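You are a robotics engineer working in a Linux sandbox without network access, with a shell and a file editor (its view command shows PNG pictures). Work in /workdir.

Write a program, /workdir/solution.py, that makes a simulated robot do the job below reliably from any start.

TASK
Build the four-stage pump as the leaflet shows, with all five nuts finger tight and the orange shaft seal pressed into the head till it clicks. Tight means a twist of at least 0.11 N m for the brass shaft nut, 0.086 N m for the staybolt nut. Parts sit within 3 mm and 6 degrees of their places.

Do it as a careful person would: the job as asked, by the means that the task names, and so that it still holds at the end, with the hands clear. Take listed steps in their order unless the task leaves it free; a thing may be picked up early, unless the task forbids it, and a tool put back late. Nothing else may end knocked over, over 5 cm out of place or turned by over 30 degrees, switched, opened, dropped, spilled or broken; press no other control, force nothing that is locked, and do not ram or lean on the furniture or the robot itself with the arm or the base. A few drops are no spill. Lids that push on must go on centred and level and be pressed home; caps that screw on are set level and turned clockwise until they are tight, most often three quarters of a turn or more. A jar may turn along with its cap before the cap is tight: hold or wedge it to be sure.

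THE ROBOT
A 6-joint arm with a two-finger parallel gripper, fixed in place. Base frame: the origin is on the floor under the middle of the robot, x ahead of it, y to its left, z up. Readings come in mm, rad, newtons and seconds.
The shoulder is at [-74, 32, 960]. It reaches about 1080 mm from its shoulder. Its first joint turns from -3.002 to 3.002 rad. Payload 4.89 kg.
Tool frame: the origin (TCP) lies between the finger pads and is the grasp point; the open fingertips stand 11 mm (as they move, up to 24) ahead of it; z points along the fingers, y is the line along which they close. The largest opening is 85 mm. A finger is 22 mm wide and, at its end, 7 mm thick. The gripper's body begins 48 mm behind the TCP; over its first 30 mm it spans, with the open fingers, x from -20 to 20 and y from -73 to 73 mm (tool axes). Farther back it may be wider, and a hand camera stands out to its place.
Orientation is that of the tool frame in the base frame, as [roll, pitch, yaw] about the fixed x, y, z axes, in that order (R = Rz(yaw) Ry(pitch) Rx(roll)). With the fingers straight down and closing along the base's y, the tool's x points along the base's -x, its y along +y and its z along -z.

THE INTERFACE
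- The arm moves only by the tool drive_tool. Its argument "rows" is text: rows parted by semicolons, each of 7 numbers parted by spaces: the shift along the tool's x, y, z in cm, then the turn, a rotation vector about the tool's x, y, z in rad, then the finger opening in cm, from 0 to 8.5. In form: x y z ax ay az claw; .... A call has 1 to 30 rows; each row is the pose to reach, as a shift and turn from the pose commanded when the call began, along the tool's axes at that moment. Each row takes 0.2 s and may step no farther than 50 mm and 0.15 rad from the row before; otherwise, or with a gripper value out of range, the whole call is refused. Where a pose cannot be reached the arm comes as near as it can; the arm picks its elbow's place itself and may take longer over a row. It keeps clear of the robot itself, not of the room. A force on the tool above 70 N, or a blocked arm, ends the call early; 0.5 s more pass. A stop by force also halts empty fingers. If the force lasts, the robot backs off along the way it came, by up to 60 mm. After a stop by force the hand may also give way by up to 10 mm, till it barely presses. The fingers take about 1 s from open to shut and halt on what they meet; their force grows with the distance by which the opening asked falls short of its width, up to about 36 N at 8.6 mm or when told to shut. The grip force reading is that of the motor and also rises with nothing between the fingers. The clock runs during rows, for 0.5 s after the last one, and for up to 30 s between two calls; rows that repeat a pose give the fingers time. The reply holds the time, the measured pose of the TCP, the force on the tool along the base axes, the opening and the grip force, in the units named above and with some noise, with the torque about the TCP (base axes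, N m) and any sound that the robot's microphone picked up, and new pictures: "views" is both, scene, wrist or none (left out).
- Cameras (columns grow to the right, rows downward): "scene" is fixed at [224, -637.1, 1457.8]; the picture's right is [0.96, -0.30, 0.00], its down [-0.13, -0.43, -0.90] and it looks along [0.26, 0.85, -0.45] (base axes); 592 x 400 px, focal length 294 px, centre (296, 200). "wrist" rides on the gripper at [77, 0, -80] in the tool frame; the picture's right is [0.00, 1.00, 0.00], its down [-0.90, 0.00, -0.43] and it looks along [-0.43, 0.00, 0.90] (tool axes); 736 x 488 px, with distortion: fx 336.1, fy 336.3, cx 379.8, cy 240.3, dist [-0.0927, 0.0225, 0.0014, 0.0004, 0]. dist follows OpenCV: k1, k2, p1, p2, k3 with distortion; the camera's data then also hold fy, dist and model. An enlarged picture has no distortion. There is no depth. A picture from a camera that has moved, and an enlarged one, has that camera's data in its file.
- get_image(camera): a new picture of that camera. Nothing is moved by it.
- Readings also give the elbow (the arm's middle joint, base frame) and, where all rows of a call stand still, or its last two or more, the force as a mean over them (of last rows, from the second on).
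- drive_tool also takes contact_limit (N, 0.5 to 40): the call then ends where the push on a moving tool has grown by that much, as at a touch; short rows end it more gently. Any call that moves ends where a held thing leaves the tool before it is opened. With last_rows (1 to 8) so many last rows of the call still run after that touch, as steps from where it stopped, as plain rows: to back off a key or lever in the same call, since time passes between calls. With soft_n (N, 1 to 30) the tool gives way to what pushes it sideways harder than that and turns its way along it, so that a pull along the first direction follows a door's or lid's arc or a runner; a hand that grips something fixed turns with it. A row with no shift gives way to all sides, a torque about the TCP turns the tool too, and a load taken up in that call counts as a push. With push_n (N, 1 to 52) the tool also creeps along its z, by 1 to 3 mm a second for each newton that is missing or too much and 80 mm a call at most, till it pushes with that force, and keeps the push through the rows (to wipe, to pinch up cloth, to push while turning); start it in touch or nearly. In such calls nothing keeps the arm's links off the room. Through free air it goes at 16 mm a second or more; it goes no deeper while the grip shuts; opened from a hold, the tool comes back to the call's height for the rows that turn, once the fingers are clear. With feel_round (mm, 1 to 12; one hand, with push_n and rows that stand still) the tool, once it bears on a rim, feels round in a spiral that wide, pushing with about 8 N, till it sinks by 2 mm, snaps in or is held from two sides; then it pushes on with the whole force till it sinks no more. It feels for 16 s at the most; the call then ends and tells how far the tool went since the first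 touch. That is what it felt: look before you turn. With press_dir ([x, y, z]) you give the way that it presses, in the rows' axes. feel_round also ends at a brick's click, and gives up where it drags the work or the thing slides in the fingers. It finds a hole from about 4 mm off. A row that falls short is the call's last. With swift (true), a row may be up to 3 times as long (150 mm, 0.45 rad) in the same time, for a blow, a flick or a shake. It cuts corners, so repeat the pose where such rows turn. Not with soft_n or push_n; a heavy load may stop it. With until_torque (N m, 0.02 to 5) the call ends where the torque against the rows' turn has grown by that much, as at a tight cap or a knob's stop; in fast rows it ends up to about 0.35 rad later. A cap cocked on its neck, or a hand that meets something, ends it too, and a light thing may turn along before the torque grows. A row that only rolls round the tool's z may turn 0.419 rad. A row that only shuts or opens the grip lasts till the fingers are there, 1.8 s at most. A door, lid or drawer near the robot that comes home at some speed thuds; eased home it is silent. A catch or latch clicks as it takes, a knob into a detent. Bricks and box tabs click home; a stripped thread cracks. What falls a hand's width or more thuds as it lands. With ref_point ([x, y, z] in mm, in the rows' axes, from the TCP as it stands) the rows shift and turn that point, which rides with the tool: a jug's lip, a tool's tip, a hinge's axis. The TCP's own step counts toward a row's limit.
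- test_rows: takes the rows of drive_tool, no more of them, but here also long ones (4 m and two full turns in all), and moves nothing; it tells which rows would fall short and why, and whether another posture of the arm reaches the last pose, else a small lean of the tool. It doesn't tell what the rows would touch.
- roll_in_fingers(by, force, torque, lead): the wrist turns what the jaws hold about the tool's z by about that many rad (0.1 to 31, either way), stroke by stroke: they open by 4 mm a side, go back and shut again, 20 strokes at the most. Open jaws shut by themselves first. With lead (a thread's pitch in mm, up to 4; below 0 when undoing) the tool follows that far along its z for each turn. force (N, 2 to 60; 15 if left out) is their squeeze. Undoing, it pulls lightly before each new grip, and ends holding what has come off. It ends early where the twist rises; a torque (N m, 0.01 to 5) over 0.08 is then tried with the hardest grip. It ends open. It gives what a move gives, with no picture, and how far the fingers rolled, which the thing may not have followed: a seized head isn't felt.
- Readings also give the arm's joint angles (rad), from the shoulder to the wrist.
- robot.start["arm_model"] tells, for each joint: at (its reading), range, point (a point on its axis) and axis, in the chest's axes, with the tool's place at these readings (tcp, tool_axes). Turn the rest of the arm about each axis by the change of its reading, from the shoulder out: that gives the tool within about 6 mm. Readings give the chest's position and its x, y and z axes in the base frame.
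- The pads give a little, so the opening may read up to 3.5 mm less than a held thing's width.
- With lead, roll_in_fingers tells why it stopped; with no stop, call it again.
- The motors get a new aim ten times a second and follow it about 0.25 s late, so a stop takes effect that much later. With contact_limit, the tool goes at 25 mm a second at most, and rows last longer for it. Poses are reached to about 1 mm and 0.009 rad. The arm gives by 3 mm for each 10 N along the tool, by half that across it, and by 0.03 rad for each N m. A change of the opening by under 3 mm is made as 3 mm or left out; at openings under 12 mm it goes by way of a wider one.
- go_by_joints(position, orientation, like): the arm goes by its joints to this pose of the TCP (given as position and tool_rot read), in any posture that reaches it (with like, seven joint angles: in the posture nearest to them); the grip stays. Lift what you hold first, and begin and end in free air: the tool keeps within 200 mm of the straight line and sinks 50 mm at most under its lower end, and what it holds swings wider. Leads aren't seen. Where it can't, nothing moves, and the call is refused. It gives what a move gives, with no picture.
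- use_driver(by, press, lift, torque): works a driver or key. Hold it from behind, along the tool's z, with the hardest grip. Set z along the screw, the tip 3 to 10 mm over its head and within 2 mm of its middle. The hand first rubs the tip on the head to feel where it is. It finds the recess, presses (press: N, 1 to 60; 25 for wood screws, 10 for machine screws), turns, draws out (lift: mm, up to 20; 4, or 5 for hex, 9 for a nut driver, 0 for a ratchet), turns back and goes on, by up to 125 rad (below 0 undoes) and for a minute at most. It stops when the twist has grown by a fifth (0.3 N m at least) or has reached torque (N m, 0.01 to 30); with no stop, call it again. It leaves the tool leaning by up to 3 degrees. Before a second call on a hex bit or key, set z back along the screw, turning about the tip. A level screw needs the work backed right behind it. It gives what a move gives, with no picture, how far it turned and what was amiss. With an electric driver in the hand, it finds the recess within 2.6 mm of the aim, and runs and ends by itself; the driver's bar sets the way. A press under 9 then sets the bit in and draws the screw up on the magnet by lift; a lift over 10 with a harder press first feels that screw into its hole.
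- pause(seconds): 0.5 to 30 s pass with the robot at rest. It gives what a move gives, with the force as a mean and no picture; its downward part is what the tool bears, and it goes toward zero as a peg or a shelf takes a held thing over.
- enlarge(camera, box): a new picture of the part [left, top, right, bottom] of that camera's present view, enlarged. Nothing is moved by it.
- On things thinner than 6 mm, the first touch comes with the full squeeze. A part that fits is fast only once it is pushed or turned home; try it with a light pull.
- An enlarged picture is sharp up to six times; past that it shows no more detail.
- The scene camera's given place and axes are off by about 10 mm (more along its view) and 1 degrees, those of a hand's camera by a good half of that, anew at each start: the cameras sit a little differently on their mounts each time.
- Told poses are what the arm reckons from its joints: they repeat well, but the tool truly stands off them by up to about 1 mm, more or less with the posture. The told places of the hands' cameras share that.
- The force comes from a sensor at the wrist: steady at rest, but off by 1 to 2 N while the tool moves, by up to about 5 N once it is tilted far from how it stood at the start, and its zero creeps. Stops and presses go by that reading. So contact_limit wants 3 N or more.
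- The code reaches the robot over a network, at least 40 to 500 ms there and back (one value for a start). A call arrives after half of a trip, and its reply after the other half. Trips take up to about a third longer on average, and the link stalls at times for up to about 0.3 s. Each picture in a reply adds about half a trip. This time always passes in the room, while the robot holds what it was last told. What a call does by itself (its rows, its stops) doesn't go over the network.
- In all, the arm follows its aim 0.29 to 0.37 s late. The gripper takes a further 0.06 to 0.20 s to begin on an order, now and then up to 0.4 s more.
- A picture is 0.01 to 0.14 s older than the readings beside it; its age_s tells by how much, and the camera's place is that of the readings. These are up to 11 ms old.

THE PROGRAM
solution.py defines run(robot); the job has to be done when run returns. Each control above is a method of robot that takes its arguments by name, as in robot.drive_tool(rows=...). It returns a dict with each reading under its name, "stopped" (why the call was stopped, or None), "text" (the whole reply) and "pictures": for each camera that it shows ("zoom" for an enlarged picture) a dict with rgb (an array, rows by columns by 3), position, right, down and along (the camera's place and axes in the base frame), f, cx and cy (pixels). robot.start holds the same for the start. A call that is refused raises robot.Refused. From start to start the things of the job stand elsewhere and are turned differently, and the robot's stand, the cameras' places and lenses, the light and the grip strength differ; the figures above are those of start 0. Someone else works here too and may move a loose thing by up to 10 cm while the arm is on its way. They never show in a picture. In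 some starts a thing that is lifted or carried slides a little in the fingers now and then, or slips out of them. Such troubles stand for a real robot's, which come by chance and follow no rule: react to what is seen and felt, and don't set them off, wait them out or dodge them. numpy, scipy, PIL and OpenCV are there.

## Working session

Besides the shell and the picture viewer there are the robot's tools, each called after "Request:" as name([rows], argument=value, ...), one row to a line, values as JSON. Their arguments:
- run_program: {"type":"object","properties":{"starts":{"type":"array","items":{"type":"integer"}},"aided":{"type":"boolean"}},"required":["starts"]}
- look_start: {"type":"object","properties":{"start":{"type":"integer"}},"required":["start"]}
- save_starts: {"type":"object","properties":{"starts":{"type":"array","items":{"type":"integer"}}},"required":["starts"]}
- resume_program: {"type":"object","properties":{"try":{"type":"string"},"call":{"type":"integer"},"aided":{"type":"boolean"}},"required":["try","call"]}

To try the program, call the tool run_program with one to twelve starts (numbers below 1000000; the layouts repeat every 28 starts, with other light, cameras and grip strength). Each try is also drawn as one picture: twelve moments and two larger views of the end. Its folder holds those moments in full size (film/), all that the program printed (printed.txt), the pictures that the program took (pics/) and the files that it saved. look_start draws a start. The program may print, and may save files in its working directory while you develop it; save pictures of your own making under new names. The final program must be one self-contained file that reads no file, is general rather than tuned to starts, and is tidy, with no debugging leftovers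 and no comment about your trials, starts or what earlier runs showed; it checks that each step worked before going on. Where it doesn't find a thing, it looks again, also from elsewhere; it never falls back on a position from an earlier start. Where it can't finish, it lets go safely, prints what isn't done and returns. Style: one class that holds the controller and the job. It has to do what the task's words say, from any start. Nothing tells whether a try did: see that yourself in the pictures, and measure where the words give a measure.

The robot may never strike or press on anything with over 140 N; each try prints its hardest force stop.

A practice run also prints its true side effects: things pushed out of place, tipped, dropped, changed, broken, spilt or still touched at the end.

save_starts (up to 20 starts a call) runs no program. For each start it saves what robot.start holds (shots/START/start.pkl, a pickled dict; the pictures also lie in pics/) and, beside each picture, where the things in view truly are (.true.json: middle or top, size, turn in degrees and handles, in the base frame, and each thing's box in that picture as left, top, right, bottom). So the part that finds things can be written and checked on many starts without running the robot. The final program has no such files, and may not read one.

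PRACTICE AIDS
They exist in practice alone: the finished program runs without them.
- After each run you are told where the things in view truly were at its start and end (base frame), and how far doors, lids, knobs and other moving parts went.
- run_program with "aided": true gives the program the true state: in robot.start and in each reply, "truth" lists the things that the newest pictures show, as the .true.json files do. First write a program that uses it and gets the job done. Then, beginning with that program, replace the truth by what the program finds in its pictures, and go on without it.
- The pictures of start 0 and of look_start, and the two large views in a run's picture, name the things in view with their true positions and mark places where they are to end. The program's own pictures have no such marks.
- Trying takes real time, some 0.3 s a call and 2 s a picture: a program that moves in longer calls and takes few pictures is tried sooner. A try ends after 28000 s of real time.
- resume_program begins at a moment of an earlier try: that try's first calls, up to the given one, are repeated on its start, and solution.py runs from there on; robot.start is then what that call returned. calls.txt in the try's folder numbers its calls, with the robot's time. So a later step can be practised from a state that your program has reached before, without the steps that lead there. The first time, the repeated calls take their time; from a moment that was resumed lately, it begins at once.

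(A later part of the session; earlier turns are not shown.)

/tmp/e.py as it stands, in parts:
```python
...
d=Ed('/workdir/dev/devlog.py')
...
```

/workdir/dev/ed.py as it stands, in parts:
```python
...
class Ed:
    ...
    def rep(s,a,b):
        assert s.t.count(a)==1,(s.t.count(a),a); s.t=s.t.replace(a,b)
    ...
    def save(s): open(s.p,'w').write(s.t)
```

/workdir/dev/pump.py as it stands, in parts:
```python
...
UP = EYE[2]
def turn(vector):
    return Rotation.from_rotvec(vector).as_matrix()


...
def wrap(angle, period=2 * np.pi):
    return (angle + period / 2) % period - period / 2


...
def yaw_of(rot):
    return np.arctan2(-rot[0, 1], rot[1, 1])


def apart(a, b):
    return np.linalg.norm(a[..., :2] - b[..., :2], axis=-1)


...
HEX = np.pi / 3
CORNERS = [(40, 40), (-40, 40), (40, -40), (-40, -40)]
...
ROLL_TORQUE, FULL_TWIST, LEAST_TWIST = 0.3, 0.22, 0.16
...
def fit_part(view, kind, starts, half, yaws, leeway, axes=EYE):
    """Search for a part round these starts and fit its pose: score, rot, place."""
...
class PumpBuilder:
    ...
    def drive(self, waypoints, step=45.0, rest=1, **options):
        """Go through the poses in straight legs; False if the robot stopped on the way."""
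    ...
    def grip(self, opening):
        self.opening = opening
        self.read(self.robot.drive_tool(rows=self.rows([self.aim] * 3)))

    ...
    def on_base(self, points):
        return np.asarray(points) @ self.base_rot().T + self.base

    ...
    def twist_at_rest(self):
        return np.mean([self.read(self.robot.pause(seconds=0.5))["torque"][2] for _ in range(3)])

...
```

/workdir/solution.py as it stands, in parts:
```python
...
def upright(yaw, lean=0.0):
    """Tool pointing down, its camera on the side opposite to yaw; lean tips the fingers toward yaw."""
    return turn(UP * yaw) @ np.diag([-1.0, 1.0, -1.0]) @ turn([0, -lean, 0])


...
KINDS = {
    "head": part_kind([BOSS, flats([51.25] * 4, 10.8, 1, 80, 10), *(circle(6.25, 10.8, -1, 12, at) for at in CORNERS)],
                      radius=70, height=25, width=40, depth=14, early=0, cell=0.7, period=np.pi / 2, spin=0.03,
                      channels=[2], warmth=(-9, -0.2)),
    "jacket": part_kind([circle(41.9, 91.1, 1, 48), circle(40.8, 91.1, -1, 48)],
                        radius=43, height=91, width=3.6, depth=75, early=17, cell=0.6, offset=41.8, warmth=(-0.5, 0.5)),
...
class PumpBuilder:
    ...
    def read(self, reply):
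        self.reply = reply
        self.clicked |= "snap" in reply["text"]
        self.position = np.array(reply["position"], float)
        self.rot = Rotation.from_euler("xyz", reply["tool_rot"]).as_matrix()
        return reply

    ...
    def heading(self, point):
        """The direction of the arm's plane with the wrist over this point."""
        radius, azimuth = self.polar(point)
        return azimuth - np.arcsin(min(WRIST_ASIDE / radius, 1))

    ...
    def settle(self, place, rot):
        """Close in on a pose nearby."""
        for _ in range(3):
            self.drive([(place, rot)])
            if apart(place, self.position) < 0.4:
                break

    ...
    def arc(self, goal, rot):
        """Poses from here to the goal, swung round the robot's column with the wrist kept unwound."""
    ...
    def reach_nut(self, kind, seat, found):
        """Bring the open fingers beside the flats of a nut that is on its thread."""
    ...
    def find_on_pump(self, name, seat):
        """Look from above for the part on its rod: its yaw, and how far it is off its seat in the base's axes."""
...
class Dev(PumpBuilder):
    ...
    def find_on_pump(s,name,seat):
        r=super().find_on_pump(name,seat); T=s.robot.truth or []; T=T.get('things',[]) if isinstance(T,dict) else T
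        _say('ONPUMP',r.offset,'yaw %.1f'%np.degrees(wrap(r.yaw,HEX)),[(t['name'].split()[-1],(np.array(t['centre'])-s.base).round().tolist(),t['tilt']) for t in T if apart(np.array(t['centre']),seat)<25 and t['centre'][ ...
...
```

```bash
cd /workdir && sed -n '800,$p' dev/pump.py; cat dev/mk.sh; cat dev/chk.py
```

```text
        """Thread the held part on as far as the fingers can take it."""
        kind = self.held.kind
        above = np.r_[seat[:2], self.base[2] + SHAFT_TOP + 15]
        self.travel(*self.seat_pose(above))
        self.held.tries -= 1
        self.inspect_load()
        self.settle(*self.seat_pose(above - 11 * UP))
        place, rot = self.seat_pose(seat + kind.early * UP)
        palm_stop = self.base[2] + SHAFT_TOP - 46
        place[2] = max(place[2], palm_stop)
        free = place[2] == palm_stop or kind.early > 15
        self.drive([(place - (0 if free else 3) * UP, rot)], contact_limit=6 if kind.lead else 12)
        if self.position[2] > place[2] + 3:
            raise RuntimeError(f"the {self.held.name} caught on its way down")
        if free and apart(place, self.position) > 0.4:
            self.settle(place, rot)

    def roll(self, kind, by):
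        """Turn the nut between the fingers by so much, or till it resists."""
        for _ in range(5):
            reply = self.read(self.robot.roll_in_fingers(by=min(by, 31), lead=kind.lead, torque=ROLL_TORQUE))
            self.aim, self.opening = (self.position, self.rot), reply["gripper_width"]
            by -= reply["fingers rolled"]
            if reply["stopped"] or by < 0.6:
                break

    def start_nut(self, kind, seat):
        """Start the held nut, centre the hand on the thread and run the nut down till it almost bears."""
        self.held = None
        self.roll(kind, 3)
        self.settle(np.r_[seat[:2], self.position[2]], upright(yaw_of(self.rot)))
        self.roll(kind, (kind.early - 0.6) / kind.lead * 2 * np.pi - 3)

    def reach_nut(self, kind, seat, found):
        """Bring the open fingers beside the flats of a nut that is on its thread."""
        rot = upright(self.yaw + wrap(found.yaw - self.yaw, HEX))
        place = seat + (found.offset[2] + kind.depth + 1 + fingertip(kind.width)) * UP
        self.opening = kind.width + 12
        self.travel(place + 25 * UP, rot)
        self.settle(place + 12 * UP, rot)
        if not self.drive([(place, rot)], contact_limit=5) and self.position[2] > place[2] + 3:
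            raise RuntimeError("the fingers were stopped above the nut")

    def twist_at_rest(self):
        return np.mean([self.read(self.robot.pause(seconds=0.5))["torque"][2] for _ in range(3)])

    def prove_nut(self, kind):
        """Turn the nut between the fingers on in short steps till it holds the full twist: the twist after each step."""
        zero, twists = self.twist_at_rest(), []
        self.grip(0)
        while len(twists) < 10 and max(twists, default=0) < FULL_TWIST:
            self.drive([(self.aim[0], turn(-0.035 * UP) @ self.aim[1])])
            twists.append(self.twist_at_rest() - zero)
        self.grip(kind.width + 12)
        return twists

    def tighten(self, name):
        """Tighten the nuts of this kind crosswise, then go round till each of them holds its twist with hardly a turn."""
        kind, seats = KINDS[name], [self.on_base(seat) for other, seat in STEPS if other == name]
        for seat in seats:
            self.reach_nut(kind, seat, self.find_on_pump(name, seat))
            self.roll(kind, 15)
        firm = 0
        for seat in seats * 3:
            self.reach_nut(kind, seat, self.find_on_pump(name, seat))
            twists = self.prove_nut(kind)
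            if max(twists) < LEAST_TWIST:
                break
            firm = firm + 1 if max(twists[:4]) > LEAST_TWIST else 1
            if firm == len(seats):
                return
        raise RuntimeError(f"a {name} isn't tight yet")

    def press_seal(self, seat):
        """Press the seal in till it clicks, with a fingertip on either side of the shaft."""
        self.opening = 12.6
        top = seat + (KINDS["seal"].height + fingertip(self.opening)) * UP
        self.travel(top + 25 * UP, upright(self.yaw))
        self.settle(top + 14 * UP, upright(self.yaw))
        self.drive([(top, upright(self.yaw))], contact_limit=5)
        for force in (25, 38):
            self.read(self.robot.drive_tool(rows=self.rows([self.aim] * 10), push_n=force))
            self.aim = self.position, self.rot
            if self.clicked:
                return
        raise RuntimeError("the seal didn't click")

    def find_on_pump(self, name, seat):
        """Look from above for the part on its rod: its yaw, and how far it is off its seat in the base's axes."""
        kind = KINDS[name]
        self.rise(self.base[2] + SHAFT_TOP + 40)
        self.opening = max(self.opening, 50.0)
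        for swing in (0, 1.5, -1.5):
            rot = upright(self.yaw + swing)
            self.travel(np.r_[seat[:2], self.base[2] + SHAFT_TOP + 45] + 25 * rot[:, 0], rot)
            view = self.look_at_part(kind, seat, margin=8, above=15)
            starts = [(turn(UP * self.yaw), seat + rise * UP) for rise in np.arange(-3, 18, 0.75 if kind.lead else 1.5)]
            play = 6 if name == "chamber" else 0.7
            yaws = kind.yaws if kind.period == HEX else (0,)
            score, rot, place = fit_part(view, kind, starts, play, yaws, [play / 2, play / 2, 3, .03, .03, .05])
            if score > 0.42:
                return Record(offset=(place - seat) @ self.base_rot(), yaw=yaw_of(rot))
        if self.on_pump:
            self.on_pump, self.last_seen = False, seat
        raise RuntimeError(f"the {name} isn't on the pump")

    def nudge(self, kind, seat, offset):
        """Push a chamber that rests off centre toward the shaft, from between the staybolts, till it drops in."""
        for axis in np.argsort(abs(offset[:2])):
            if abs(offset[axis]) < 0.7:
                continue
            outward = self.base_rot()[:, axis] * np.sign(offset[axis])
            yaw = np.arctan2(-outward[1], -outward[0])
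            rot = min((upright(yaw, 0.33), upright(yaw + np.pi, -0.33)), key=lambda r: abs(wrap(yaw_of(r) - self.heading(seat))))
            corner = rot @ [11 * np.sign(-outward @ rot[:, 0]), 0, fingertip(4)]
            home = seat + 18 * UP + (kind.radius - 0.3) * outward - corner
            self.opening = 4.0
            self.travel(home + 14 * outward + 60 * UP, rot)
            self.drive([(home + 10 * outward, rot)], contact_limit=5)
            self.drive([(home, rot)], step=1.5, contact_limit=6)
            self.drive([(home + 14 * outward, rot), (home + 14 * outward + 60 * UP, rot)])

    def align_impeller(self, seat, found):
        """Turn an impeller that hangs on the shaft's hexagon, with the fingertips on its vanes, till it drops."""
        error = wrap(found.yaw - self.yaw, HEX)
        self.opening = 30.0
        vanes = seat + (found.offset[2] + 9 + fingertip(self.opening)) * UP
        self.travel(np.r_[seat[:2], self.base[2] + SHAFT_TOP + 45], upright(self.yaw + error))
        self.drive([(vanes + 12 * UP, upright(self.yaw + error))], contact_limit=5)
        self.drive([(vanes - 4 * UP, upright(self.yaw + error))], step=1.5, contact_limit=3)
        pressed = self.aim[0] - 1.5 * UP
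        self.drive([(pressed, upright(self.yaw + angle)) for angle in np.linspace(error, -0.15 * np.sign(error), 12)])

    def install(self, name, seat):
        """Put a part on, unless it is on already, and see that it is down on its seat."""
        kind = KINDS[name]
        if not self.on_pump:
            self.fetch(name)
            self.clicked = False
            self.deliver(seat)
            self.on_pump = True
            if kind.lead:
                self.start_nut(kind, seat)
            else:
                self.let_go()
        found = self.find_on_pump(name, seat)
        self.last_seen = None
        if name == "seal":
            self.press_seal(seat)
            found = self.find_on_pump(name, seat)
        for _ in range(4):
            if found.offset[2] < (4.2 if kind.lead else 3.2):
                return
            if kind.lead:
                self.reach_nut(kind, seat, found)
                self.roll(kind, (found.offset[2] - 1.5) / kind.lead * 2 * np.pi)
            elif name == "chamber":
                self.nudge(kind, seat, found.offset)
            elif name == "impeller":
                self.align_impeller(seat, found)
            found = self.find_on_pump(name, seat)
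        raise RuntimeError(f"the {name} isn't down on its seat")

    def persist(self, action, *arguments):
        """Carry out a step, beginning it anew after each setback."""
        for _ in range(10):
            try:
                return action(*arguments)
            except (RuntimeError, self.robot.Refused) as setback:
                self.note(setback)
                self.withdraw()
        raise LookupError("the same step went wrong again and again")

    def note(self, setback):
        print(f"Trying again: {setback}")

    def withdraw(self):
        """Lift the hand straight out of whatever it is in."""
        try:
            near_pump = apart(self.position, self.base) < 70
            self.rise(self.base[2] + (SHAFT_TOP + 45 if near_pump else 135))
        except RuntimeError:
            self.withdraw()

    def give_up(self, trouble):
        """Put down whatever is held, get clear and tell what is left to do."""
        try:
            if self.held:
                self.persist(lambda: self.held and self.set_down())
            if self.base is not None:
                self.withdraw()
        except (LookupError, self.robot.Refused) as further:
            print(f"The hand could not get clear: {further}.")
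        print(f"Stopped: {trouble}. Not done: {', '.join(name for name, _ in self.steps)}.")

    def build(self):
        try:
            self.find_base()
            self.persist(self.survey)
            while self.steps:
                name, seat = self.steps[0]
                self.persist(self.install, name, self.on_base(seat))
                self.on_pump, self.capped = False, self.capped or name == "head"
                if KINDS[name].lead and self.steps[1][0] != name:
                    self.persist(self.tighten, name)
                self.steps.pop(0)
            self.rise(self.base[2] + 300)
            print("The pump is built.")
        except (LookupError, self.robot.Refused) as trouble:
            self.give_up(trouble)


def run(robot):
    PumpBuilder(robot).build()
#!/bin/sh
# usage: mk.sh [STOP] [RESUME]
cd /workdir; { cat dev/pump.py; echo "STOP=${1:-99}; RESUME='${2:-}'"; cat dev/devlog.py; } > solution.py; python3 -m py_compile solution.py

def _yaws(s,seat):
    r=s.robot.get_image(camera='wrist'); T=r['truth']; T=T.get('things',[]) if isinstance(T,dict) else T
    return [(t['name'].split()[-1][:3],t['centre'][2],round(float(np.degrees(wrap(np.radians(t['yaw'])-s.yaw,HEX)))) if 'imp' in t['name'] else t['yaw']) for t in T if apart(np.array(t['centre']),seat)<8 and ('nut' in t['name'] or 'imp' in t['name'])]
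_roll=Dev.roll
def _r(s,kind,by):
    r=_roll(s,kind,by); print('roll %.2f'%r[0],r[1],_yaws(s,s.position)); return r
Dev.roll=_r
def _check(s,name,seat,n):
    kind=KINDS[name]; found=s.find_on_pump(name,seat)
    rot = upright(s.yaw + wrap(found.yaw - s.yaw, HEX)); place = seat + (found.offset[2] + kind.depth + 1 + fingertip(kind.width)) * UP
    s.opening = kind.width + 12; s.travel(place + 25 * UP, rot); s.settle(place + 12 * UP, rot); s.drive([(place, rot)], contact_limit=5); s.grip(0)
    out=[_yaws(s,seat)]
    for k in range(n):
        s.read(s.robot.drive_tool(rows=';'.join(['0 0 0 0 0 0.025 0']*3))); out.append(round(float(np.mean([s.reply['torque'][2]]+[s.robot.pause(seconds=0.5)['torque'][2] for _ in range(2)])),2))
    print('CHECK',name,out,_yaws(s,seat),'grip',s.reply['gripper_force']); s.aim=s.position,s.rot; s.grip(kind.width+12); s.rise(s.base[2]+230)
_inst=Dev.install
def _install(s,name,seat):
    if name=='jacket' and not s.on_pump and not s.held: _check(s,'shaft nut',s.on_base((0,0,128)),4); raise LookupError('checked')
    _inst(s,name,seat)
Dev.install=_install
```

```bash
cd /workdir && cat dev/devlog.py; cat dev/ed.py; cat dev/lg.sh; ls runs | tail -30; ls runs/037_start63
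```

```text
import os as _os, pickle as _pk, time as _time, traceback as _tb, sys as _sys
_LOG=open('log.txt','w'); _FITS=[]; PRE=(); _J=[None]; _ODD=set()
np.set_printoptions(precision=2,suppress=True,linewidth=220)
def _say(*a):
    j=_J[0]; _LOG.write('%4d %6.1f '%(j.robot.n,j.reply['time'])+' '.join(str(x) for x in a)+'\n'); _LOG.flush()
class _Rob:
    def __init__(s,r): s.r=r; s.n=0; s.start=r.start; s.Refused=r.Refused; s.z=0; s.truth=None
    def __getattr__(s,name):
        f=getattr(s.r,name)
        def g(**k):
            try: d=f(**k)
            except s.Refused as e: _say('REFUSED',name,e); raise
            s.n+=1
            if name=='enlarge': s.z+=1
            if d.get('truth'): s.truth=d['truth']
            if name in('drive_tool','roll_in_fingers'):
                ex=[l for l in d['text'].split('\n') if not l.startswith(('time','position','tool_rot','wrist_force','torque','gripper_','joint','elbow','chest','mean force'))]
                _say('   ',name[:5],{a:b for a,b in k.items() if a!='rows'} or '',np.array(d['position']),'F',d['wrist_force'],'w',d['gripper_width'],' | '.join(ex)[:170])
            if 'leant' in d['text']: _J[0].setbacks.append('LEANT@%d'%s.n)
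            if name=='test_rows' and 'short' in d['text']: _say('    test',d['text'][:150].replace('\n',' '))
            return d
        return g
_fit0=fit_part
def fit_part(view,kind,starts,half,yaws,leeway,axes=EYE):
    r=_fit0(view,kind,starts,half,yaws,leeway,axes); who=_sys._getframe(1).f_code.co_name; j=_J[0]
    name=[n for n,k in KINDS.items() if k is kind][0]
    _FITS.append(dict(who=who,name=name,z=view.z,view={k:v for k,v in vars(view).items() if k!='rgb'},starts=starts,half=half,yaws=yaws,leeway=leeway,axes=axes,res=r,tool=(j.position,j.rot),n=j.robot.n,base=(j.base,j.yaw)))
    ref=starts[0][1] if len(starts)==1 else starts[2][1]
    _say('fit',who,name,'%.2f'%r[0],r[2],'d',(r[2]-ref)@axes,'turn',np.degrees(turn_of(r[1]@starts[0][0].T)@axes))
    return r
class Dev(PumpBuilder):
    def look(s,points=None):
        v=super().look(points); v.z=s.robot.z; return v
    def note(s,e): _say('SETBACK',e); s.setbacks.append('%d:%s'%(len(STEPS)-len(s.steps),e))
    def install(s,name,seat):
        k=len(STEPS)-len(s.steps); _say('STEP',k,name)
        if not _os.path.exists('state%02d.pkl'%k): _pk.dump({a:b for a,b in vars(s).items() if a not in('robot','reply','bare','find_base')}|{'bare':np.packbits(s.bare)},open('state%02d.pkl'%k,'wb')); _pk.dump(_FITS,open('fits.pkl','wb'))
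        if k>=STOP: raise LookupError('dev stop')
        if PRE and k in PRE and k not in _ODD:
            _ODD.add(k); s.pre(name,seat)
        super().install(name,seat)
    def pick(s,g):
        _say('PICK',g.part.name,g.part.place,'r %.0f'%s.polar(g.part.place)[0],{k:round(float(v),2) for k,v in vars(g).items() if k!='part'}); super().pick(g)
    def find_on_pump(s,name,seat):
        r=super().find_on_pump(name,seat); T=s.robot.truth or []; T=T.get('things',[]) if isinstance(T,dict) else T
        _say('ONPUMP',r.offset,'yaw %.1f'%np.degrees(wrap(r.yaw,HEX)),[(t['name'].split()[-1],(np.array(t['centre'])-s.base).round().tolist(),t['tilt']) for t in T if apart(np.array(t['centre']),seat)<25 and t['centre'][2]>seat[2]-3 and name in t['name']]); return r
    def pre(s,name,seat):
        kind=KINDS[name]; rot=upright(s.yaw); s.opening=max(s.opening,50.); s.travel(np.r_[seat[:2],s.base[2]+SHAFT_TOP+45]+25*rot[:,0],rot)
        view=s.look_at_part(kind,seat,margin=8,above=15)
        starts=[(turn(UP*s.yaw),seat+rise*UP) for rise in np.arange(-3,18,0.75 if kind.lead else 1.5)]; play=6 if name=='chamber' else 0.7
        fit_part(view,kind,starts,play,kind.yaws if kind.period==HEX else (0,),[play/2,play/2,3,.03,.03,.05])
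    def tighten(s,name): _say('TIGHTEN'); super().tighten(name)
    def identify(s,name,place):
        n=len(s.parts); super().identify(name,place)
        T=s.robot.truth or []; T=T.get('things',[]) if isinstance(T,dict) else T
        for t in T:
            if t.get('tilt',0)>8 and 'leaflet' not in t['name'] and str(t) not in _ODD: _ODD.add(str(t)); _say('TILTED',t['name'],(np.array(t['centre'])-s.base)@s.base_rot(),t['tilt'])
    def prove_nut(s,kind):
        r=super().prove_nut(kind); _say('PROVE',np.array(r)); s.proofs.append('%d:%.2f'%(len(r),max(r))); return r
    def align_impeller(s,*a): _say('ALIGN'); s.setbacks.append('%d:align'%(len(STEPS)-len(s.steps))); super().align_impeller(*a)
    def nudge(s,*a): _say('NUDGE'); s.setbacks.append('%d:nudge'%(len(STEPS)-len(s.steps))); super().nudge(*a)
    def let_go(s):
        _say('LETGO',s.held.name,(s.position+s.rot@s.held.place-s.base)@s.base_rot(),'held',s.held.place); super().let_go()
    def set_down(s): _say('SET DOWN'); super().set_down()
    def survey(s,swing=0.0):
        _say('SURVEY',s.missing(),swing); super().survey(swing); _say('SURVEYED missing',s.missing(),len(s.parts),'base',s.base,s.yaw)
def run(robot):
    if RESUME and 'wrist' not in robot.start.get('pictures',{}):
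        r=robot.get_image(camera='wrist'); robot.start={**robot.start,**r,'arm_model':{'point':[[60,0,0]]}}
    j=Dev(_Rob(robot)); _J[0]=j; j.setbacks=[]; j.proofs=[]
    if RESUME:
        st=_pk.load(open(RESUME,'rb')); st['bare']=np.unpackbits(st['bare'])[:j.bare.size].reshape(j.bare.shape).astype(bool)
        for p in st['parts']: p.kind=KINDS[p.name]
        [st.pop(k) for k in ('position','rot','aim')]; st['opening']=j.opening; vars(j).update(st); j.find_base=lambda:None; j.setbacks=[]
    try: j.build()
    finally: _pk.dump(_FITS,open('fits.pkl','wb')); print(j.setbacks,' '.join(j.proofs))
import re
class Ed:
    def __init__(s,p='/workdir/dev/pump.py'): s.p=p; s.t=open(p).read()
    def rep(s,a,b):
        assert s.t.count(a)==1,(s.t.count(a),a); s.t=s.t.replace(a,b)
    def fn(s,name,new):
        m=re.search(r'^( *)def %s\('%name,s.t,re.M); assert m,name; ind=len(m.group(1))
        rest=s.t[m.end():]; e=re.search(r'\n\n+(?= {0,%d}\S)'%ind,rest); end=m.end()+(e.start() if e else len(rest))
        s.t=s.t[:m.start()]+new.strip('\n')+s.t[end:] if new.strip() else s.t[:m.start()]+s.t[end:].lstrip('\n')
    def save(s): open(s.p,'w').write(s.t)
#!/bin/sh
# lg.sh run from to
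awk "/STEP $2 /{p=1} /STEP $3 /{if(p&&!q)exit} p" runs/$1/log.txt | sed -e 's/stopped in row \([0-9]*\): the force on the tool changed.*/TOUCH/' -e "s/{'contact_limit': \([0-9]*\)}/cl\1/" -e "s/'lead': [0-9.]*, 'torque': 0.2//" -e 's/  */ /g' | cut -c1-${4:-200}
030_start46
030_start47
030_start51
030_start52
030_start53
030_start54
030_start55
031_start34
032_start51
033_start51
034_start51
035_start51
036_start13
036_start15
036_start21
036_start22
036_start4
036_start6
037_start57
037_start60
037_start61
037_start62
037_start63
037_start64
037_start65
037_start66
037_start67
037_start68
037_start69
037_start70
calls.txt
film
film.png
fits.pkl
log.txt
pics
printed.txt
solution.py
state00.pkl
state01.pkl
state02.pkl
state03.pkl
state04.pkl
state05.pkl
state06.pkl
state07.pkl
state08.pkl
state09.pkl
state10.pkl
state11.pkl
state12.pkl
state13.pkl
state14.pkl
state15.pkl
state16.pkl
state17.pkl
state18.pkl
```

```bash
cd /workdir && for d in runs/037_start*; do echo == $d; grep -E "PROVE|TIGHTEN" $d/log.txt | cut -c1-160; done
```

```text
== runs/037_start57
 277  675.3 TIGHTEN
 309  738.5 PROVE [0.16 0.17 0.22]
 435 1478.8 TIGHTEN
 481 1651.2 PROVE [0.27]
 504 1682.2 PROVE [0.02 0.19 0.38]
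 527 1713.1 PROVE [0.17 0.2  0.24]
 556 1752.2 PROVE [0.16 0.21 0.22 0.25]
== runs/037_start60
 261  585.6 TIGHTEN
 292  643.5 PROVE [0.12 0.17 0.23]
 403 1331.0 TIGHTEN
 447 1496.5 PROVE [0.26]
 488 1543.9 PROVE [-0.    0.01  0.03  0.03  0.03  0.04  0.3 ]
 509 1569.7 PROVE [0.18 0.25]
 536 1602.2 PROVE [0.12 0.19 0.16 0.24]
 551 1621.8 PROVE [0.3]
== runs/037_start61
 295  665.5 TIGHTEN
 335  735.9 PROVE [0.09 0.15 0.15 0.18 0.22]
 447 1444.6 TIGHTEN
 496 1625.3 PROVE [0.21 0.27]
 513 1647.5 PROVE [0.22]
 536 1676.1 PROVE [0.14 0.22 0.22]
 561 1707.6 PROVE [0.12 0.17 0.24]
== runs/037_start62
 294  638.8 TIGHTEN
 338  717.6 PROVE [0.1  0.13 0.16 0.14 0.18 0.25]
 453 1420.6 TIGHTEN
 497 1586.3 PROVE [0.33]
 514 1609.2 PROVE [0.24]
 529 1628.8 PROVE [0.23]
 552 1658.3 PROVE [0.19 0.17 0.22]
== runs/037_start63
 337  667.1 TIGHTEN
 362  719.0 PROVE [0.14 0.22]
 484 1421.5 TIGHTEN
 539 1588.4 PROVE [0.08 0.19 0.26]
 554 1607.3 PROVE [0.26]
 573 1630.2 PROVE [0.19 0.23]
 624 1688.2 PROVE [0.16 0.16 0.17 0.16 0.18 0.18 0.18 0.15 0.15 0.15]
== runs/037_start64
 283  664.1 TIGHTEN
 322  739.1 PROVE [0.09 0.14 0.11 0.18 0.23]
 453 1488.5 TIGHTEN
 503 1665.6 PROVE [0.19 0.29]
 524 1695.8 PROVE [0.02 0.26]
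 549 1730.8 PROVE [0.19 0.18 0.24]
 576 1769.8 PROVE [0.19 0.17 0.19 0.22]
== runs/037_start65
 314  661.0 TIGHTEN
 351  725.2 PROVE [0.13 0.14 0.15 0.19 0.26]
 461 1409.6 TIGHTEN
 509 1584.9 PROVE [0.26]
 546 1627.8 PROVE [0.03 0.04 0.06 0.04 0.19 0.36]
 565 1651.3 PROVE [0.16 0.27]
 600 1693.2 PROVE [0.17 0.15 0.19 0.2  0.19 0.23]
 619 1716.4 PROVE [0.21 0.35]
== runs/037_start66
 280  759.0 TIGHTEN
 317  846.4 PROVE [0.11 0.15 0.14 0.16 0.25]
 456 1662.8 TIGHTEN
 504 1864.0 PROVE [0.25]
 519 1890.4 PROVE [0.26]
 542 1928.0 PROVE [0.2  0.21 0.24]
 565 1966.2 PROVE [0.14 0.18 0.24]
== runs/037_start67
 249  624.4 TIGHTEN
 288  697.0 PROVE [0.13 0.17 0.18 0.2  0.23]
 411 1438.9 TIGHTEN
 461 1618.2 PROVE [0.31]
 484 1649.9 PROVE [0.01 0.21 0.37]
 499 1670.9 PROVE [0.22]
 552 1738.6 PROVE [0.17 0.21 0.22 0.21 0.18 0.2  0.18 0.16 0.19 0.17]
== runs/037_start68
 249  661.3 TIGHTEN
 288  741.6 PROVE [0.15 0.2  0.21 0.22 0.24]
 436 1548.8 TIGHTEN
 479 1734.0 PROVE [0.24]
 496 1761.3 PROVE [0.23]
 517 1794.0 PROVE [0.19 0.26]
 536 1824.3 PROVE [0.13 0.22]
== runs/037_start69
 266  625.5 TIGHTEN
 308  700.4 PROVE [0.16 0.17 0.22 0.19 0.18 0.25]
 419 1415.3 TIGHTEN
 470 1607.1 PROVE [0.21 0.3 ]
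 511 1659.0 PROVE [0.02 0.05 0.02 0.02 0.04 0.15 0.32]
 530 1685.0 PROVE [0.22 0.24]
 557 1720.7 PROVE [0.15 0.21 0.21 0.22]
 572 1741.6 PROVE [0.26]
== runs/037_start70
 258  657.9 TIGHTEN
 295  739.8 PROVE [0.12 0.2  0.2  0.25]
 434 1523.5 TIGHTEN
 476 1700.2 PROVE [0.26]
 515 1755.1 PROVE [0.02 0.01 0.03 0.03 0.03 0.05 0.32]
 543 1795.8 PROVE [0.12 0.17 0.19 0.25]
 570 1835.9 PROVE [0.15 0.21 0.18 0.24]
 587 1862.0 PROVE [0.3]
```

```bash
cd /workdir && cp dev/pump.py dev/pump_037.py && python3 - <<'E'
import sys; sys.path.insert(0,'dev')
from ed import Ed
e=Ed()
e.rep('''        score, rot, place = fit_part(view, kind, starts, 0.8, (0,), [.3, .3, 2, .01 + .02 * bool(kind.offset), .03, .03], self.rot)
''','''        play, sway = (3, .03) if kind.offset else (0.8, .01)
        score, rot, place = fit_part(view, kind, starts, play, (0,), [.3, .3, 2, sway, .03, .03], self.rot)
''')
e.save()
E
cat > dev/chk2.py <<'E'

def _nuts(s):
    r=s.robot.get_image(camera='wrist'); T=r['truth']; T=T.get('things',[]) if isinstance(T,dict) else T
    out={}
    for t in T:
        for k,c in enumerate((0,3,1,2)):
            if 'nut' in t['name'] and apart(np.array(t['centre']),s.on_base((*CORNERS[c],0)))<6: out['ABCD'[k]]=(t['yaw'],t['centre'][2])
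        if 'head' in t['name']: out['h']=(t['yaw'],t['centre'][2],t['tilt'])
    return ' '.join('%s%s'%(k,out[k]) for k in sorted(out))
def _prove(s,kind):
    zero,tw=s.twist_at_rest(),[]
    print('before',_nuts(s),'tool %.1f'%np.degrees(wrap(yaw_of(s.rot),HEX)))
    s.grip(0); print(' gripped %.2f'%(s.twist_at_rest()-zero),'w',s.reply['gripper_width'],'F',s.reply['wrist_force'],_nuts(s))
    while len(tw)<10 and max(tw,default=0)<FULL_TWIST:
        s.drive([(s.aim[0],turn(-0.035*UP)@s.aim[1])]); tw.append(s.twist_at_rest()-zero)
        print('  %.2f'%tw[-1],'w',s.reply['gripper_width'],'tool %.1f'%np.degrees(wrap(yaw_of(s.rot),HEX)),_nuts(s))
    s.grip(kind.width+12); print(' open',_nuts(s)); return tw
Dev.prove_nut=_prove
_roll=Dev.roll
def _r(s,kind,by):
    print('pre-roll',_nuts(s)); _roll(s,kind,by); print('roll %.2f'%s.reply['fingers rolled'],s.reply['stopped'],_nuts(s))
Dev.roll=_r
_inst=Dev.install
def _install(s,name,seat):
    if name=='staybolt nut': return
    raise LookupError('checked')
Dev.install=_install
E
sh dev/mk.sh 99 /workdir/runs/037_start60/state17.pkl && cat dev/chk2.py >> solution.py && python3 -m py_compile solution.py; sed -n '400,406p' runs/037_start60/calls.txt | cut -c1-150; grep -n -A6 " 403 " runs/037_start60/log.txt | cut -c1-160 | head -20
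```

```text
400 1326.7 s roll_in_fingers
401 1327.8 s drive_tool
402 1331.0 s drive_tool
403 1331.2 s enlarge
404 1333.7 s drive_tool
405 1333.8 s enlarge
406 1336.5 s drive_tool
420: 403 1331.0 fit find_on_pump staybolt nut 0.98 [471.39 483.99 884.36] d [0.13 0.62 2.22] turn [ 0.05  0.13 23.22]
421: 403 1331.0 ONPUMP [-0.35  0.53  0.72] yaw 8.3 []
422: 403 1331.0 TIGHTEN
423- 404 1331.0     drive  [510.5 522.4 955.5] F [0.3, -1.3, 0.5] w 50.3 
424- 405 1333.7 fit find_on_pump staybolt nut 0.97 [527.98 540.48 884.24] d [0.22 0.48 2.11] turn [-0.25 -0.09 23.33]
425- 405 1333.7 ONPUMP [-0.18  0.49  0.61] yaw 8.4 []
426- 406 1333.7     drive  [527.7 539.8 937.2] F [0.2, -1.1, 0.3] w 29.2 
427- 407 1336.5     drive  [527.7 539.9 923.9] F [0.5, -0.7, 0.3] w 29.2 
428- 408 1337.6     drive {'contact_limit': 5} [527.9 539.8 912.7] F [-0.1, -0.7, 0.9] w 29.2 
```

Request:
resume_program(try="037_start60", call=403, aided=true)

```text
start 60: the program ran to its end; ended at 1646 s after 204 calls; force stops 0; side effects: none; picture: runs/038_start60/film.png
truly, at the start (base frame, mm): stage chamber middle [613.0, 449.0, 753.0], turned 80.0 degrees; stage impeller middle [744.0, 209.0, 746.0], turned -91.0 degrees; spacer sleeve middle [495.0, 412.0, 745.0], turned -122.0 degrees; stage chamber middle [240.0, 560.0, 753.0], turned 44.0 degrees; stage impeller middle [454.0, 342.0, 746.0], turned -31.0 degrees; spacer sleeve middle [322.0, 503.0, 745.0], turned -136.0 degrees; stage chamber middle [116.0, 762.0, 753.0], turned -119.0 degrees; stage impeller middle [538.0, 264.0, 746.0], turned -179.0 degrees; spacer sleeve middle [529.0, 757.0, 745.0], turned -165.0 degrees; stage chamber middle [264.0, 737.0, 753.0], turned 12.0 degrees; stage impeller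 middle [362.0, 440.0, 746.0], turned -8.0 degrees; outer jacket middle [346.0, 629.0, 786.0], turned -104.0 degrees; pump head middle [645.0, 622.0, 752.0], turned 150.0 degrees; brass shaft nut middle [377.0, 814.0, 745.0], turned 149.0 degrees; orange shaft seal middle [769.0, 502.0, 745.0], turned -48.0 degrees; staybolt nut middle [757.0, 432.0, 745.0], turned 4.0 degrees
truly, at the end (base frame, mm): outer jacket middle [470.0, 541.0, 829.0], turned -119.0 degrees; pump head middle [471.0, 541.0, 884.0], turned 135.0 degrees; orange shaft seal middle [769.0, 502.0, 745.0], turned -48.0 degrees; staybolt nut middle [470.0, 598.0, 889.0], turned 178.0 degrees; staybolt nut middle [527.0, 541.0, 889.0], turned 147.0 degrees; staybolt nut middle [414.0, 541.0, 889.0], turned -86.0 degrees; staybolt nut middle [470.0, 484.0, 889.0], turned 3.0 degrees; leaflet middle [807.0, 749.0, 873.0], turned -50.0 degrees
pre-roll C(69.0, 890.0) h(135.0, 885.0, 0)
roll 4.43 the twist at the wrist rose to the torque asked for C(69.0, 890.0) h(135.0, 885.0, 1)
pre-roll C(69.0, 890.0) h(135.0, 885.0, 1)
roll 2.44 it turns too hard, or the strokes slip, at about 0.23 N m C(69.0, 890.0) h(135.0, 884.0, 0)
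pre-roll C(69.0, 890.0) h(135.0, 884.0, 0)
roll 3.81 the twist at the wrist rose to the torque asked for C(180.0, 889.0) h(135.0, 884.0, 0)
pre-roll C(180.0, 889.0) h(135.0, 884.0, 0)
roll 3.98 the twist at the wrist rose to the torque asked for C(180.0, 889.0) h(135.0, 884.0, 0)
before C(180.0, 889.0) h(135.0, 884.0, 0) tool 26.7
 gripped -0.00 w 16.7 F [-1.6, 2.1, 0.7] C(180.0, 889.0) h(135.0, 884.0, 0)
  0.23 w 17.3 tool 25.1 C(180.0, 889.0) h(135.0, 884.0, 0)
 open C(180.0, 889.0) h(135.0, 884.0, 0)
before C(180.0, 889.0) h(135.0, 884.0, 0) tool -14.2
 gripped 0.01 w 16.7 F [-2.1, 1.2, 0.4] C(180.0, 889.0) h(135.0, 884.0, 0)
  0.01 w 16.7 tool -16.2 C(180.0, 889.0) h(135.0, 884.0, 0)
  0.02 w 16.7 tool -17.9 C(180.0, 889.0) h(135.0, 884.0, 0)
  0.02 w 16.7 tool -19.9 C(180.0, 889.0) h(135.0, 884.0, 0)
  0.03 w 16.7 tool -21.9 C(180.0, 889.0) h(135.0, 884.0, 0)
  0.03 w 16.7 tool -24.1 C(180.0, 889.0) h(135.0, 884.0, 0)
  0.04 w 16.7 tool -26.1 C(180.0, 889.0) h(135.0, 884.0, 0)
  0.29 w 17.3 tool -27.7 C(180.0, 889.0) h(135.0, 884.0, 0)
 open C(180.0, 889.0) h(135.0, 884.0, 0)
before C(180.0, 889.0) h(135.0, 884.0, 0) tool -1.4
 gripped 0.06 w 17.3 F [-2.0, 0.3, 0.5] C(180.0, 889.0) h(135.0, 884.0, 0)
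  0.19 w 17.3 tool -3.1 C(179.0, 889.0) h(135.0, 884.0, 0)
  0.23 w 17.7 tool -4.7 C(178.0, 889.0) h(135.0, 884.0, 0)
 open C(178.0, 889.0) h(135.0, 884.0, 0)
before C(178.0, 889.0) h(135.0, 884.0, 0) tool 7.2
 gripped 0.08 w 17.3 F [-2.3, 1.5, 0.3] C(178.0, 889.0) h(135.0, 884.0, 0)
  0.15 w 17.3 tool 5.7 C(178.0, 889.0) h(135.0, 884.0, 0)
  0.17 w 17.3 tool 3.8 C(178.0, 889.0) h(135.0, 884.0, 0)
  0.22 w 17.3 tool 1.8 C(178.0, 889.0) h(135.0, 884.0, 0)
  0.26 w 17.7 tool -0.2 C(178.0, 889.0) h(135.0, 884.0, 0)
 open C(178.0, 889.0) h(135.0, 884.0, 0)
before C(178.0, 889.0) h(135.0, 884.0, 0) tool 26.9
 gripped -0.01 w 16.7 F [-1.7, 2.3, 0.1] C(178.0, 889.0) h(135.0, 884.0, 0)
  0.21 w 17.3 tool 25.3 C(178.0, 889.0) h(135.0, 884.0, 0)
  0.32 w 17.7 tool 23.3 C(178.0, 889.0) h(135.0, 884.0, 0)
 open C(178.0, 889.0) h(135.0, 884.0, 0)
Stopped: checked. Not done: seal.
[] 3:0.23
```

```bash
cd /workdir && cat > dev/chk3.py <<'E'

def _seat(s,k): return s.on_base((*CORNERS[(0,3,1,2)['ABCD'.index(k)]],144))
def sweep(s,k,n,step,stop,wind=0):
    kind=KINDS['staybolt nut']; seat=_seat(s,k); found=s.find_on_pump('staybolt nut',seat)
    s.reach_nut(kind,seat,found)
    if wind:
        y=yaw_of(s.rot); y+=round((wrap(s.heading(seat)-y)+wind)/HEX)*HEX
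        s.drive(s.arc(s.aim[0],upright(y))); s.settle(np.r_[seat[:2],s.position[2]],upright(y))
    zero=s.twist_at_rest(); s.grip(0); tw=[s.twist_at_rest()-zero]; w=[s.reply['gripper_width']]
    while len(tw)<=n and max(tw)<stop:
        s.drive([(s.aim[0]-step/2/np.pi*1.5*UP,turn(-step*UP)@s.aim[1])]); tw.append(s.twist_at_rest()-zero); w.append(s.reply['gripper_width'])
    s.grip(kind.width+12)
    print(k,'z %.2f'%found.offset[2],'step',step,' '.join('%d'%round(100*t) for t in tw),'| w',w[0],w[-1]); return tw
def _install(s,name,seat):
    if name=='staybolt nut': return
    raise LookupError('checked')
Dev.install=_install
E
cat > dev/exp.py <<'E'
def _t(s,name):
    sweep(s,'A',34,0.14,0.2,2.3)
    for k in 'BCD': print(k,'%.2f'%s.find_on_pump('staybolt nut',_seat(s,k)).offset[2])
    sweep(s,'B',34,0.14,0.2,2.3)
    sweep(s,'C',34,0.14,0.2,2.3)
    sweep(s,'D',34,0.14,0.2,2.3)
    for k in 'ABCDABCD': sweep(s,k,14,0.025,0.2)
Dev.tighten=_t
E
sh dev/mk.sh 99 /workdir/runs/037_start60/state17.pkl && cat dev/chk3.py dev/exp.py >> solution.py && python3 -m py_compile solution.py
```

```text
(no output)
```

Request:
resume_program(try="037_start60", call=403)

```text
start 60: the program ran to its end; ended at 2284 s after 787 calls; force stops 0; side effects: none; picture: runs/039_start60/film.png
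truly, at the start (base frame, mm): stage chamber middle [613.0, 449.0, 753.0], turned 80.0 degrees; stage impeller middle [744.0, 209.0, 746.0], turned -91.0 degrees; spacer sleeve middle [495.0, 412.0, 745.0], turned -122.0 degrees; stage chamber middle [240.0, 560.0, 753.0], turned 44.0 degrees; stage impeller middle [454.0, 342.0, 746.0], turned -31.0 degrees; spacer sleeve middle [322.0, 503.0, 745.0], turned -136.0 degrees; stage chamber middle [116.0, 762.0, 753.0], turned -119.0 degrees; stage impeller middle [538.0, 264.0, 746.0], turned -179.0 degrees; spacer sleeve middle [529.0, 757.0, 745.0], turned -165.0 degrees; stage chamber middle [264.0, 737.0, 753.0], turned 12.0 degrees; stage impeller middle [362.0, 440.0, 746.0], turned -8.0 degrees; outer jacket middle [346.0, 629.0, 786.0], turned -104.0 degrees; pump head middle [645.0, 622.0, 752.0], turned 150.0 degrees; brass shaft nut middle [377.0, 814.0, 745.0], turned 149.0 degrees; orange shaft seal middle [769.0, 502.0, 745.0], turned -48.0 degrees; staybolt nut middle [757.0, 432.0, 745.0], turned 4.0 degrees
truly, at the end (base frame, mm): outer jacket middle [470.0, 541.0, 829.0], turned -118.0 degrees; pump head middle [471.0, 541.0, 884.0], turned 135.0 degrees; orange shaft seal middle [769.0, 502.0, 745.0], turned -48.0 degrees; staybolt nut middle [470.0, 598.0, 889.0], turned 172.0 degrees; staybolt nut middle [527.0, 541.0, 889.0], turned 156.0 degrees; staybolt nut middle [414.0, 541.0, 889.0], turned -90.0 degrees; staybolt nut middle [470.0, 484.0, 889.0], turned -1.0 degrees; leaflet middle [807.0, 749.0, 873.0], turned -50.0 degrees
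A z 0.60 step 0.14 1 2 0 -1 0 -1 0 0 1 0 1 1 0 1 0 1 2 1 0 0 1 0 1 0 3 0 3 1 2 2 2 4 6 7 12 | w 16.7 17.3
B 0.81
C 1.08
D 0.88
B z 2.35 step 0.14 0 2 2 2 2 2 2 2 2 3 2 0 2 3 3 3 3 4 3 4 5 5 5 6 8 8 10 14 42 | w 16.7 18.0
C z 2.49 step 0.14 2 0 2 0 1 0 2 1 1 -1 0 0 1 1 0 1 2 2 1 0 1 1 1 1 2 3 2 3 3 5 8 15 20 | w 16.7 17.3
D z 0.76 step 0.14 0 -1 0 0 0 1 1 0 0 0 1 0 1 0 2 1 1 0 0 2 3 3 2 2 1 2 2 4 8 12 17 22 | w 16.7 17.3
A z 0.10 step 0.025 -2 16 24 | w 16.7 17.3
B z -0.32 step 0.025 -1 18 30 | w 17.3 17.3
C z -0.22 step 0.025 -5 13 18 24 | w 16.7 17.3
D z -0.01 step 0.025 -4 10 15 19 26 | w 16.7 17.7
A z -0.04 step 0.025 -4 16 22 | w 16.7 17.3
B z 0.01 step 0.025 -1 18 27 | w 17.3 17.3
C z -0.18 step 0.025 -5 2 17 25 | w 16.7 17.3
D z -0.16 step 0.025 -4 9 16 18 29 | w 16.7 17.7
Stopped: checked. Not done: seal.
[] 3:0.23
```

```bash
cd /workdir && cat > dev/exp.py <<'E'
def _t(s,name):
    sweep(s,'B',36,0.14,0.2,2.3)
    sweep(s,'A',36,0.14,0.2,2.3)
    sweep(s,'D',36,0.14,0.2,2.3)
    sweep(s,'C',36,0.14,0.2,2.3)
    for k in 'BADC':
        sweep(s,k,3,-0.14,9); sweep(s,k,20,0.04,0.32)
Dev.tighten=_t
E
sh dev/mk.sh 99 /workdir/runs/037_start60/state17.pkl && cat dev/chk3.py dev/exp.py >> solution.py && python3 -m py_compile solution.py
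```

```text
(no output)
```

Request:
resume_program(try="037_start60", call=403)

```text
start 60: the program ran to its end; ended at 2466 s after 955 calls; force stops 0; side effects: none; picture: runs/040_start60/film.png
truly, at the start (base frame, mm): stage chamber middle [613.0, 449.0, 753.0], turned 80.0 degrees; stage impeller middle [744.0, 209.0, 746.0], turned -91.0 degrees; spacer sleeve middle [495.0, 412.0, 745.0], turned -122.0 degrees; stage chamber middle [240.0, 560.0, 753.0], turned 44.0 degrees; stage impeller middle [454.0, 342.0, 746.0], turned -31.0 degrees; spacer sleeve middle [322.0, 503.0, 745.0], turned -136.0 degrees; stage chamber middle [116.0, 762.0, 753.0], turned -119.0 degrees; stage impeller middle [538.0, 264.0, 746.0], turned -179.0 degrees; spacer sleeve middle [529.0, 757.0, 745.0], turned -165.0 degrees; stage chamber middle [264.0, 737.0, 753.0], turned 12.0 degrees; stage impeller middle [362.0, 440.0, 746.0], turned -8.0 degrees; outer jacket middle [346.0, 629.0, 786.0], turned -104.0 degrees; pump head middle [645.0, 622.0, 752.0], turned 150.0 degrees; brass shaft nut middle [377.0, 814.0, 745.0], turned 149.0 degrees; orange shaft seal middle [769.0, 502.0, 745.0], turned -48.0 degrees; staybolt nut middle [757.0, 432.0, 745.0], turned 4.0 degrees
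truly, at the end (base frame, mm): outer jacket middle [470.0, 541.0, 829.0], turned -118.0 degrees; pump head middle [470.0, 540.0, 884.0], turned 135.0 degrees; orange shaft seal middle [769.0, 502.0, 745.0], turned -48.0 degrees; staybolt nut middle [470.0, 598.0, 889.0], turned 177.0 degrees; staybolt nut middle [527.0, 541.0, 889.0], turned -145.0 degrees; staybolt nut middle [414.0, 541.0, 889.0], turned -155.0 degrees; staybolt nut middle [470.0, 484.0, 889.0], turned -5.0 degrees; leaflet middle [807.0, 749.0, 873.0], turned -50.0 degrees
B z 0.77 step 0.14 0 2 2 1 0 1 1 1 1 2 2 0 1 2 1 1 1 1 1 2 0 2 2 1 2 2 2 1 1 1 2 3 6 2 12 17 23 | w 16.7 17.7
A z 1.65 step 0.14 3 3 2 3 3 3 3 3 3 3 2 3 3 3 3 4 4 6 6 6 6 7 7 9 9 10 14 42 | w 17.3 17.3
D z 0.91 step 0.14 0 1 1 1 1 1 1 1 1 1 0 1 0 1 2 1 1 1 0 1 1 1 1 0 1 1 0 0 3 6 10 17 25 | w 16.7 17.3
C z 1.02 step 0.14 2 1 2 1 2 2 2 2 2 2 2 2 2 3 2 2 1 2 2 3 2 2 2 3 3 2 3 4 7 11 18 25 | w 16.7 17.3
B z -0.34 step -0.14 -1 -25 -19 -17 | w 16.7 19.0
B z -0.03 step 0.04 -2 24 36 | w 16.7 17.7
A z 0.88 step -0.14 -1 -1 -1 -2 | w 16.7 16.7
A z -0.31 step 0.04 0 -1 -1 0 -1 -1 0 0 0 1 2 23 40 | w 16.7 17.7
D z 0.77 step -0.14 -4 -20 -14 -7 | w 16.7 17.3
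D z -0.25 step 0.04 1 6 10 12 13 13 16 19 22 25 24 23 22 22 21 19 21 21 18 17 19 | w 16.7 19.7
C z 1.59 step -0.14 -8 -9 -4 -1 | w 17.3 17.3
C z -0.08 step 0.04 1 5 6 7 8 9 10 11 14 17 19 20 24 26 24 23 24 22 22 21 20 | w 16.7 18.7
Stopped: checked. Not done: seal.
[] 3:0.23
```

```bash
cd /workdir && for d in runs/037_start*; do python3 - "$d" <<'E'
import sys,re
L=open(sys.argv[1]+'/log.txt').read().split('TIGHTEN')[2].split('PROVE')[0]
print(sys.argv[1][-2:],[ (re.search(r'rolled: ([-\d.]+)',l).group(1) if 'rolled:' in l else l[-120:], 'hard' if 'too hard' in l else 'rose' if 'rose' in l else '') for l in L.split('\n') if ' roll_ ' in l])
E
done
cat > dev/exp.py <<'E'
def _t(s,name):
    for k in 'ABCD': sweep(s,k,6,0.56,0.2,2.3)
    for k in 'ABCD': sweep(s,k,20,0.08,0.07,1)
    for k in 'ABCD': sweep(s,k,20,0.08,0.18,1)
    for k in 'ABCD':
        sweep(s,k,8,-0.03,9); sweep(s,k,12,0.05,0.2)
Dev.tighten=_t
E
sh dev/mk.sh 99 /workdir/runs/037_start60/state17.pkl && cat dev/chk3.py dev/exp.py >> solution.py && python3 -m py_compile solution.py
```

```text
57 [('4.852', 'rose'), ('3.334', 'rose'), ('4.224', 'rose'), ('3.962', 'rose')]
60 [('4.433', 'rose'), ('2.443', 'hard'), ('4.259', 'rose'), ('3.979', 'rose')]
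61 [('4.555', 'rose'), ('3.159', 'rose'), ('3.927', 'rose'), ('4.102', 'rose')]
62 [('4.712', 'rose'), ('3.368', 'rose'), ('4.276', 'rose'), ('3.997', 'rose')]
63 [('4.363', 'rose'), ('3.194', 'rose'), ('4.363', 'rose'), ('3.194', 'rose')]
64 [('4.468', 'rose'), ('3.176', 'rose'), ('4.294', 'rose'), ('4.014', 'rose')]
65 [('4.451', 'rose'), ('2.269', 'hard'), ('3.84', 'rose'), ('3.997', 'rose')]
66 [('4.573', 'rose'), ('3.334', 'rose'), ('3.944', 'rose'), ('4.119', 'rose')]
67 [('4.363', 'rose'), ('3.368', 'rose'), ('4.189', 'rose'), ('3.91', 'rose')]
68 [('4.625', 'rose'), ('3.176', 'rose'), ('4.014', 'rose'), ('3.735', 'rose')]
69 [('4.835', 'rose'), ('5.445', 'rose'), ('4.206', 'rose'), ('3.944', 'rose')]
70 [('4.695', 'rose'), ('2.269', 'hard'), ('4.241', 'rose'), ('3.805', 'rose')]
```

Request:
resume_program(try="037_start60", call=403)

```text
start 60: the program ran to its end; ended at 2406 s after 875 calls; force stops 0; side effects: none; picture: runs/041_start60/film.png
truly, at the start (base frame, mm): stage chamber middle [613.0, 449.0, 753.0], turned 80.0 degrees; stage impeller middle [744.0, 209.0, 746.0], turned -91.0 degrees; spacer sleeve middle [495.0, 412.0, 745.0], turned -122.0 degrees; stage chamber middle [240.0, 560.0, 753.0], turned 44.0 degrees; stage impeller middle [454.0, 342.0, 746.0], turned -31.0 degrees; spacer sleeve middle [322.0, 503.0, 745.0], turned -136.0 degrees; stage chamber middle [116.0, 762.0, 753.0], turned -119.0 degrees; stage impeller middle [538.0, 264.0, 746.0], turned -179.0 degrees; spacer sleeve middle [529.0, 757.0, 745.0], turned -165.0 degrees; stage chamber middle [264.0, 737.0, 753.0], turned 12.0 degrees; stage impeller middle [362.0, 440.0, 746.0], turned -8.0 degrees; outer jacket middle [346.0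, 629.0, 786.0], turned -104.0 degrees; pump head middle [645.0, 622.0, 752.0], turned 150.0 degrees; brass shaft nut middle [377.0, 814.0, 745.0], turned 149.0 degrees; orange shaft seal middle [769.0, 502.0, 745.0], turned -48.0 degrees; staybolt nut middle [757.0, 432.0, 745.0], turned 4.0 degrees
truly, at the end (base frame, mm): outer jacket middle [470.0, 541.0, 829.0], turned -118.0 degrees; pump head middle [470.0, 541.0, 884.0], turned 135.0 degrees; orange shaft seal middle [769.0, 502.0, 745.0], turned -48.0 degrees; staybolt nut middle [470.0, 598.0, 889.0], turned 180.0 degrees; staybolt nut middle [527.0, 541.0, 889.0], turned 178.0 degrees; staybolt nut middle [414.0, 541.0, 889.0], turned -123.0 degrees; staybolt nut middle [470.0, 484.0, 889.0], turned -2.0 degrees; leaflet middle [807.0, 749.0, 873.0], turned -50.0 degrees
A z 0.61 step 0.56 1 0 0 0 0 0 1 | w 16.7 16.7
B z 1.71 step 0.56 -1 1 1 1 1 0 1 | w 16.7 17.3
C z 0.86 step 0.56 0 1 1 1 0 0 0 | w 16.7 16.7
D z 0.72 step 0.56 2 0 0 2 1 1 0 | w 16.7 16.7
A z 0.72 step 0.08 -1 0 0 2 0 2 2 3 4 4 5 6 9 | w 16.7 17.3
B z 0.44 step 0.08 2 5 4 5 6 9 | w 17.3 17.3
C z 0.80 step 0.08 -1 0 0 -2 0 1 1 2 3 5 6 7 9 | w 16.7 17.3
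D z -0.18 step 0.08 0 -2 -1 0 3 2 4 7 | w 16.7 17.3
A z -0.31 step 0.08 -1 12 16 20 | w 17.3 17.3
B z -0.05 step 0.08 1 5 7 7 10 12 20 | w 16.7 17.3
C z -0.33 step 0.08 0 13 15 25 | w 17.3 17.3
D z 0.58 step 0.08 -1 3 6 11 8 12 22 | w 16.7 17.3
A z 0.96 step -0.03 -9 -13 -15 -12 -9 -10 -8 -8 -5 | w 17.3 17.3
A z 0.84 step 0.05 1 10 11 18 21 | w 17.3 17.3
B z 0.08 step -0.03 5 -4 -4 -2 -2 -2 -2 -1 -2 | w 17.3 17.3
B z -0.09 step 0.05 0 4 3 6 8 8 9 14 17 19 24 | w 17.3 17.3
C z -0.07 step -0.03 -7 -11 -15 -13 -14 -11 -10 -8 -7 | w 17.3 17.3
C z -0.13 step 0.05 -1 11 15 22 | w 16.7 17.3
D z -0.03 step -0.03 -5 -9 -11 -9 -7 -5 -4 -3 -2 | w 17.3 17.3
D z -0.74 step 0.05 -2 6 8 12 12 14 19 22 | w 16.7 17.3
Stopped: checked. Not done: seal.
[] 3:0.23
```

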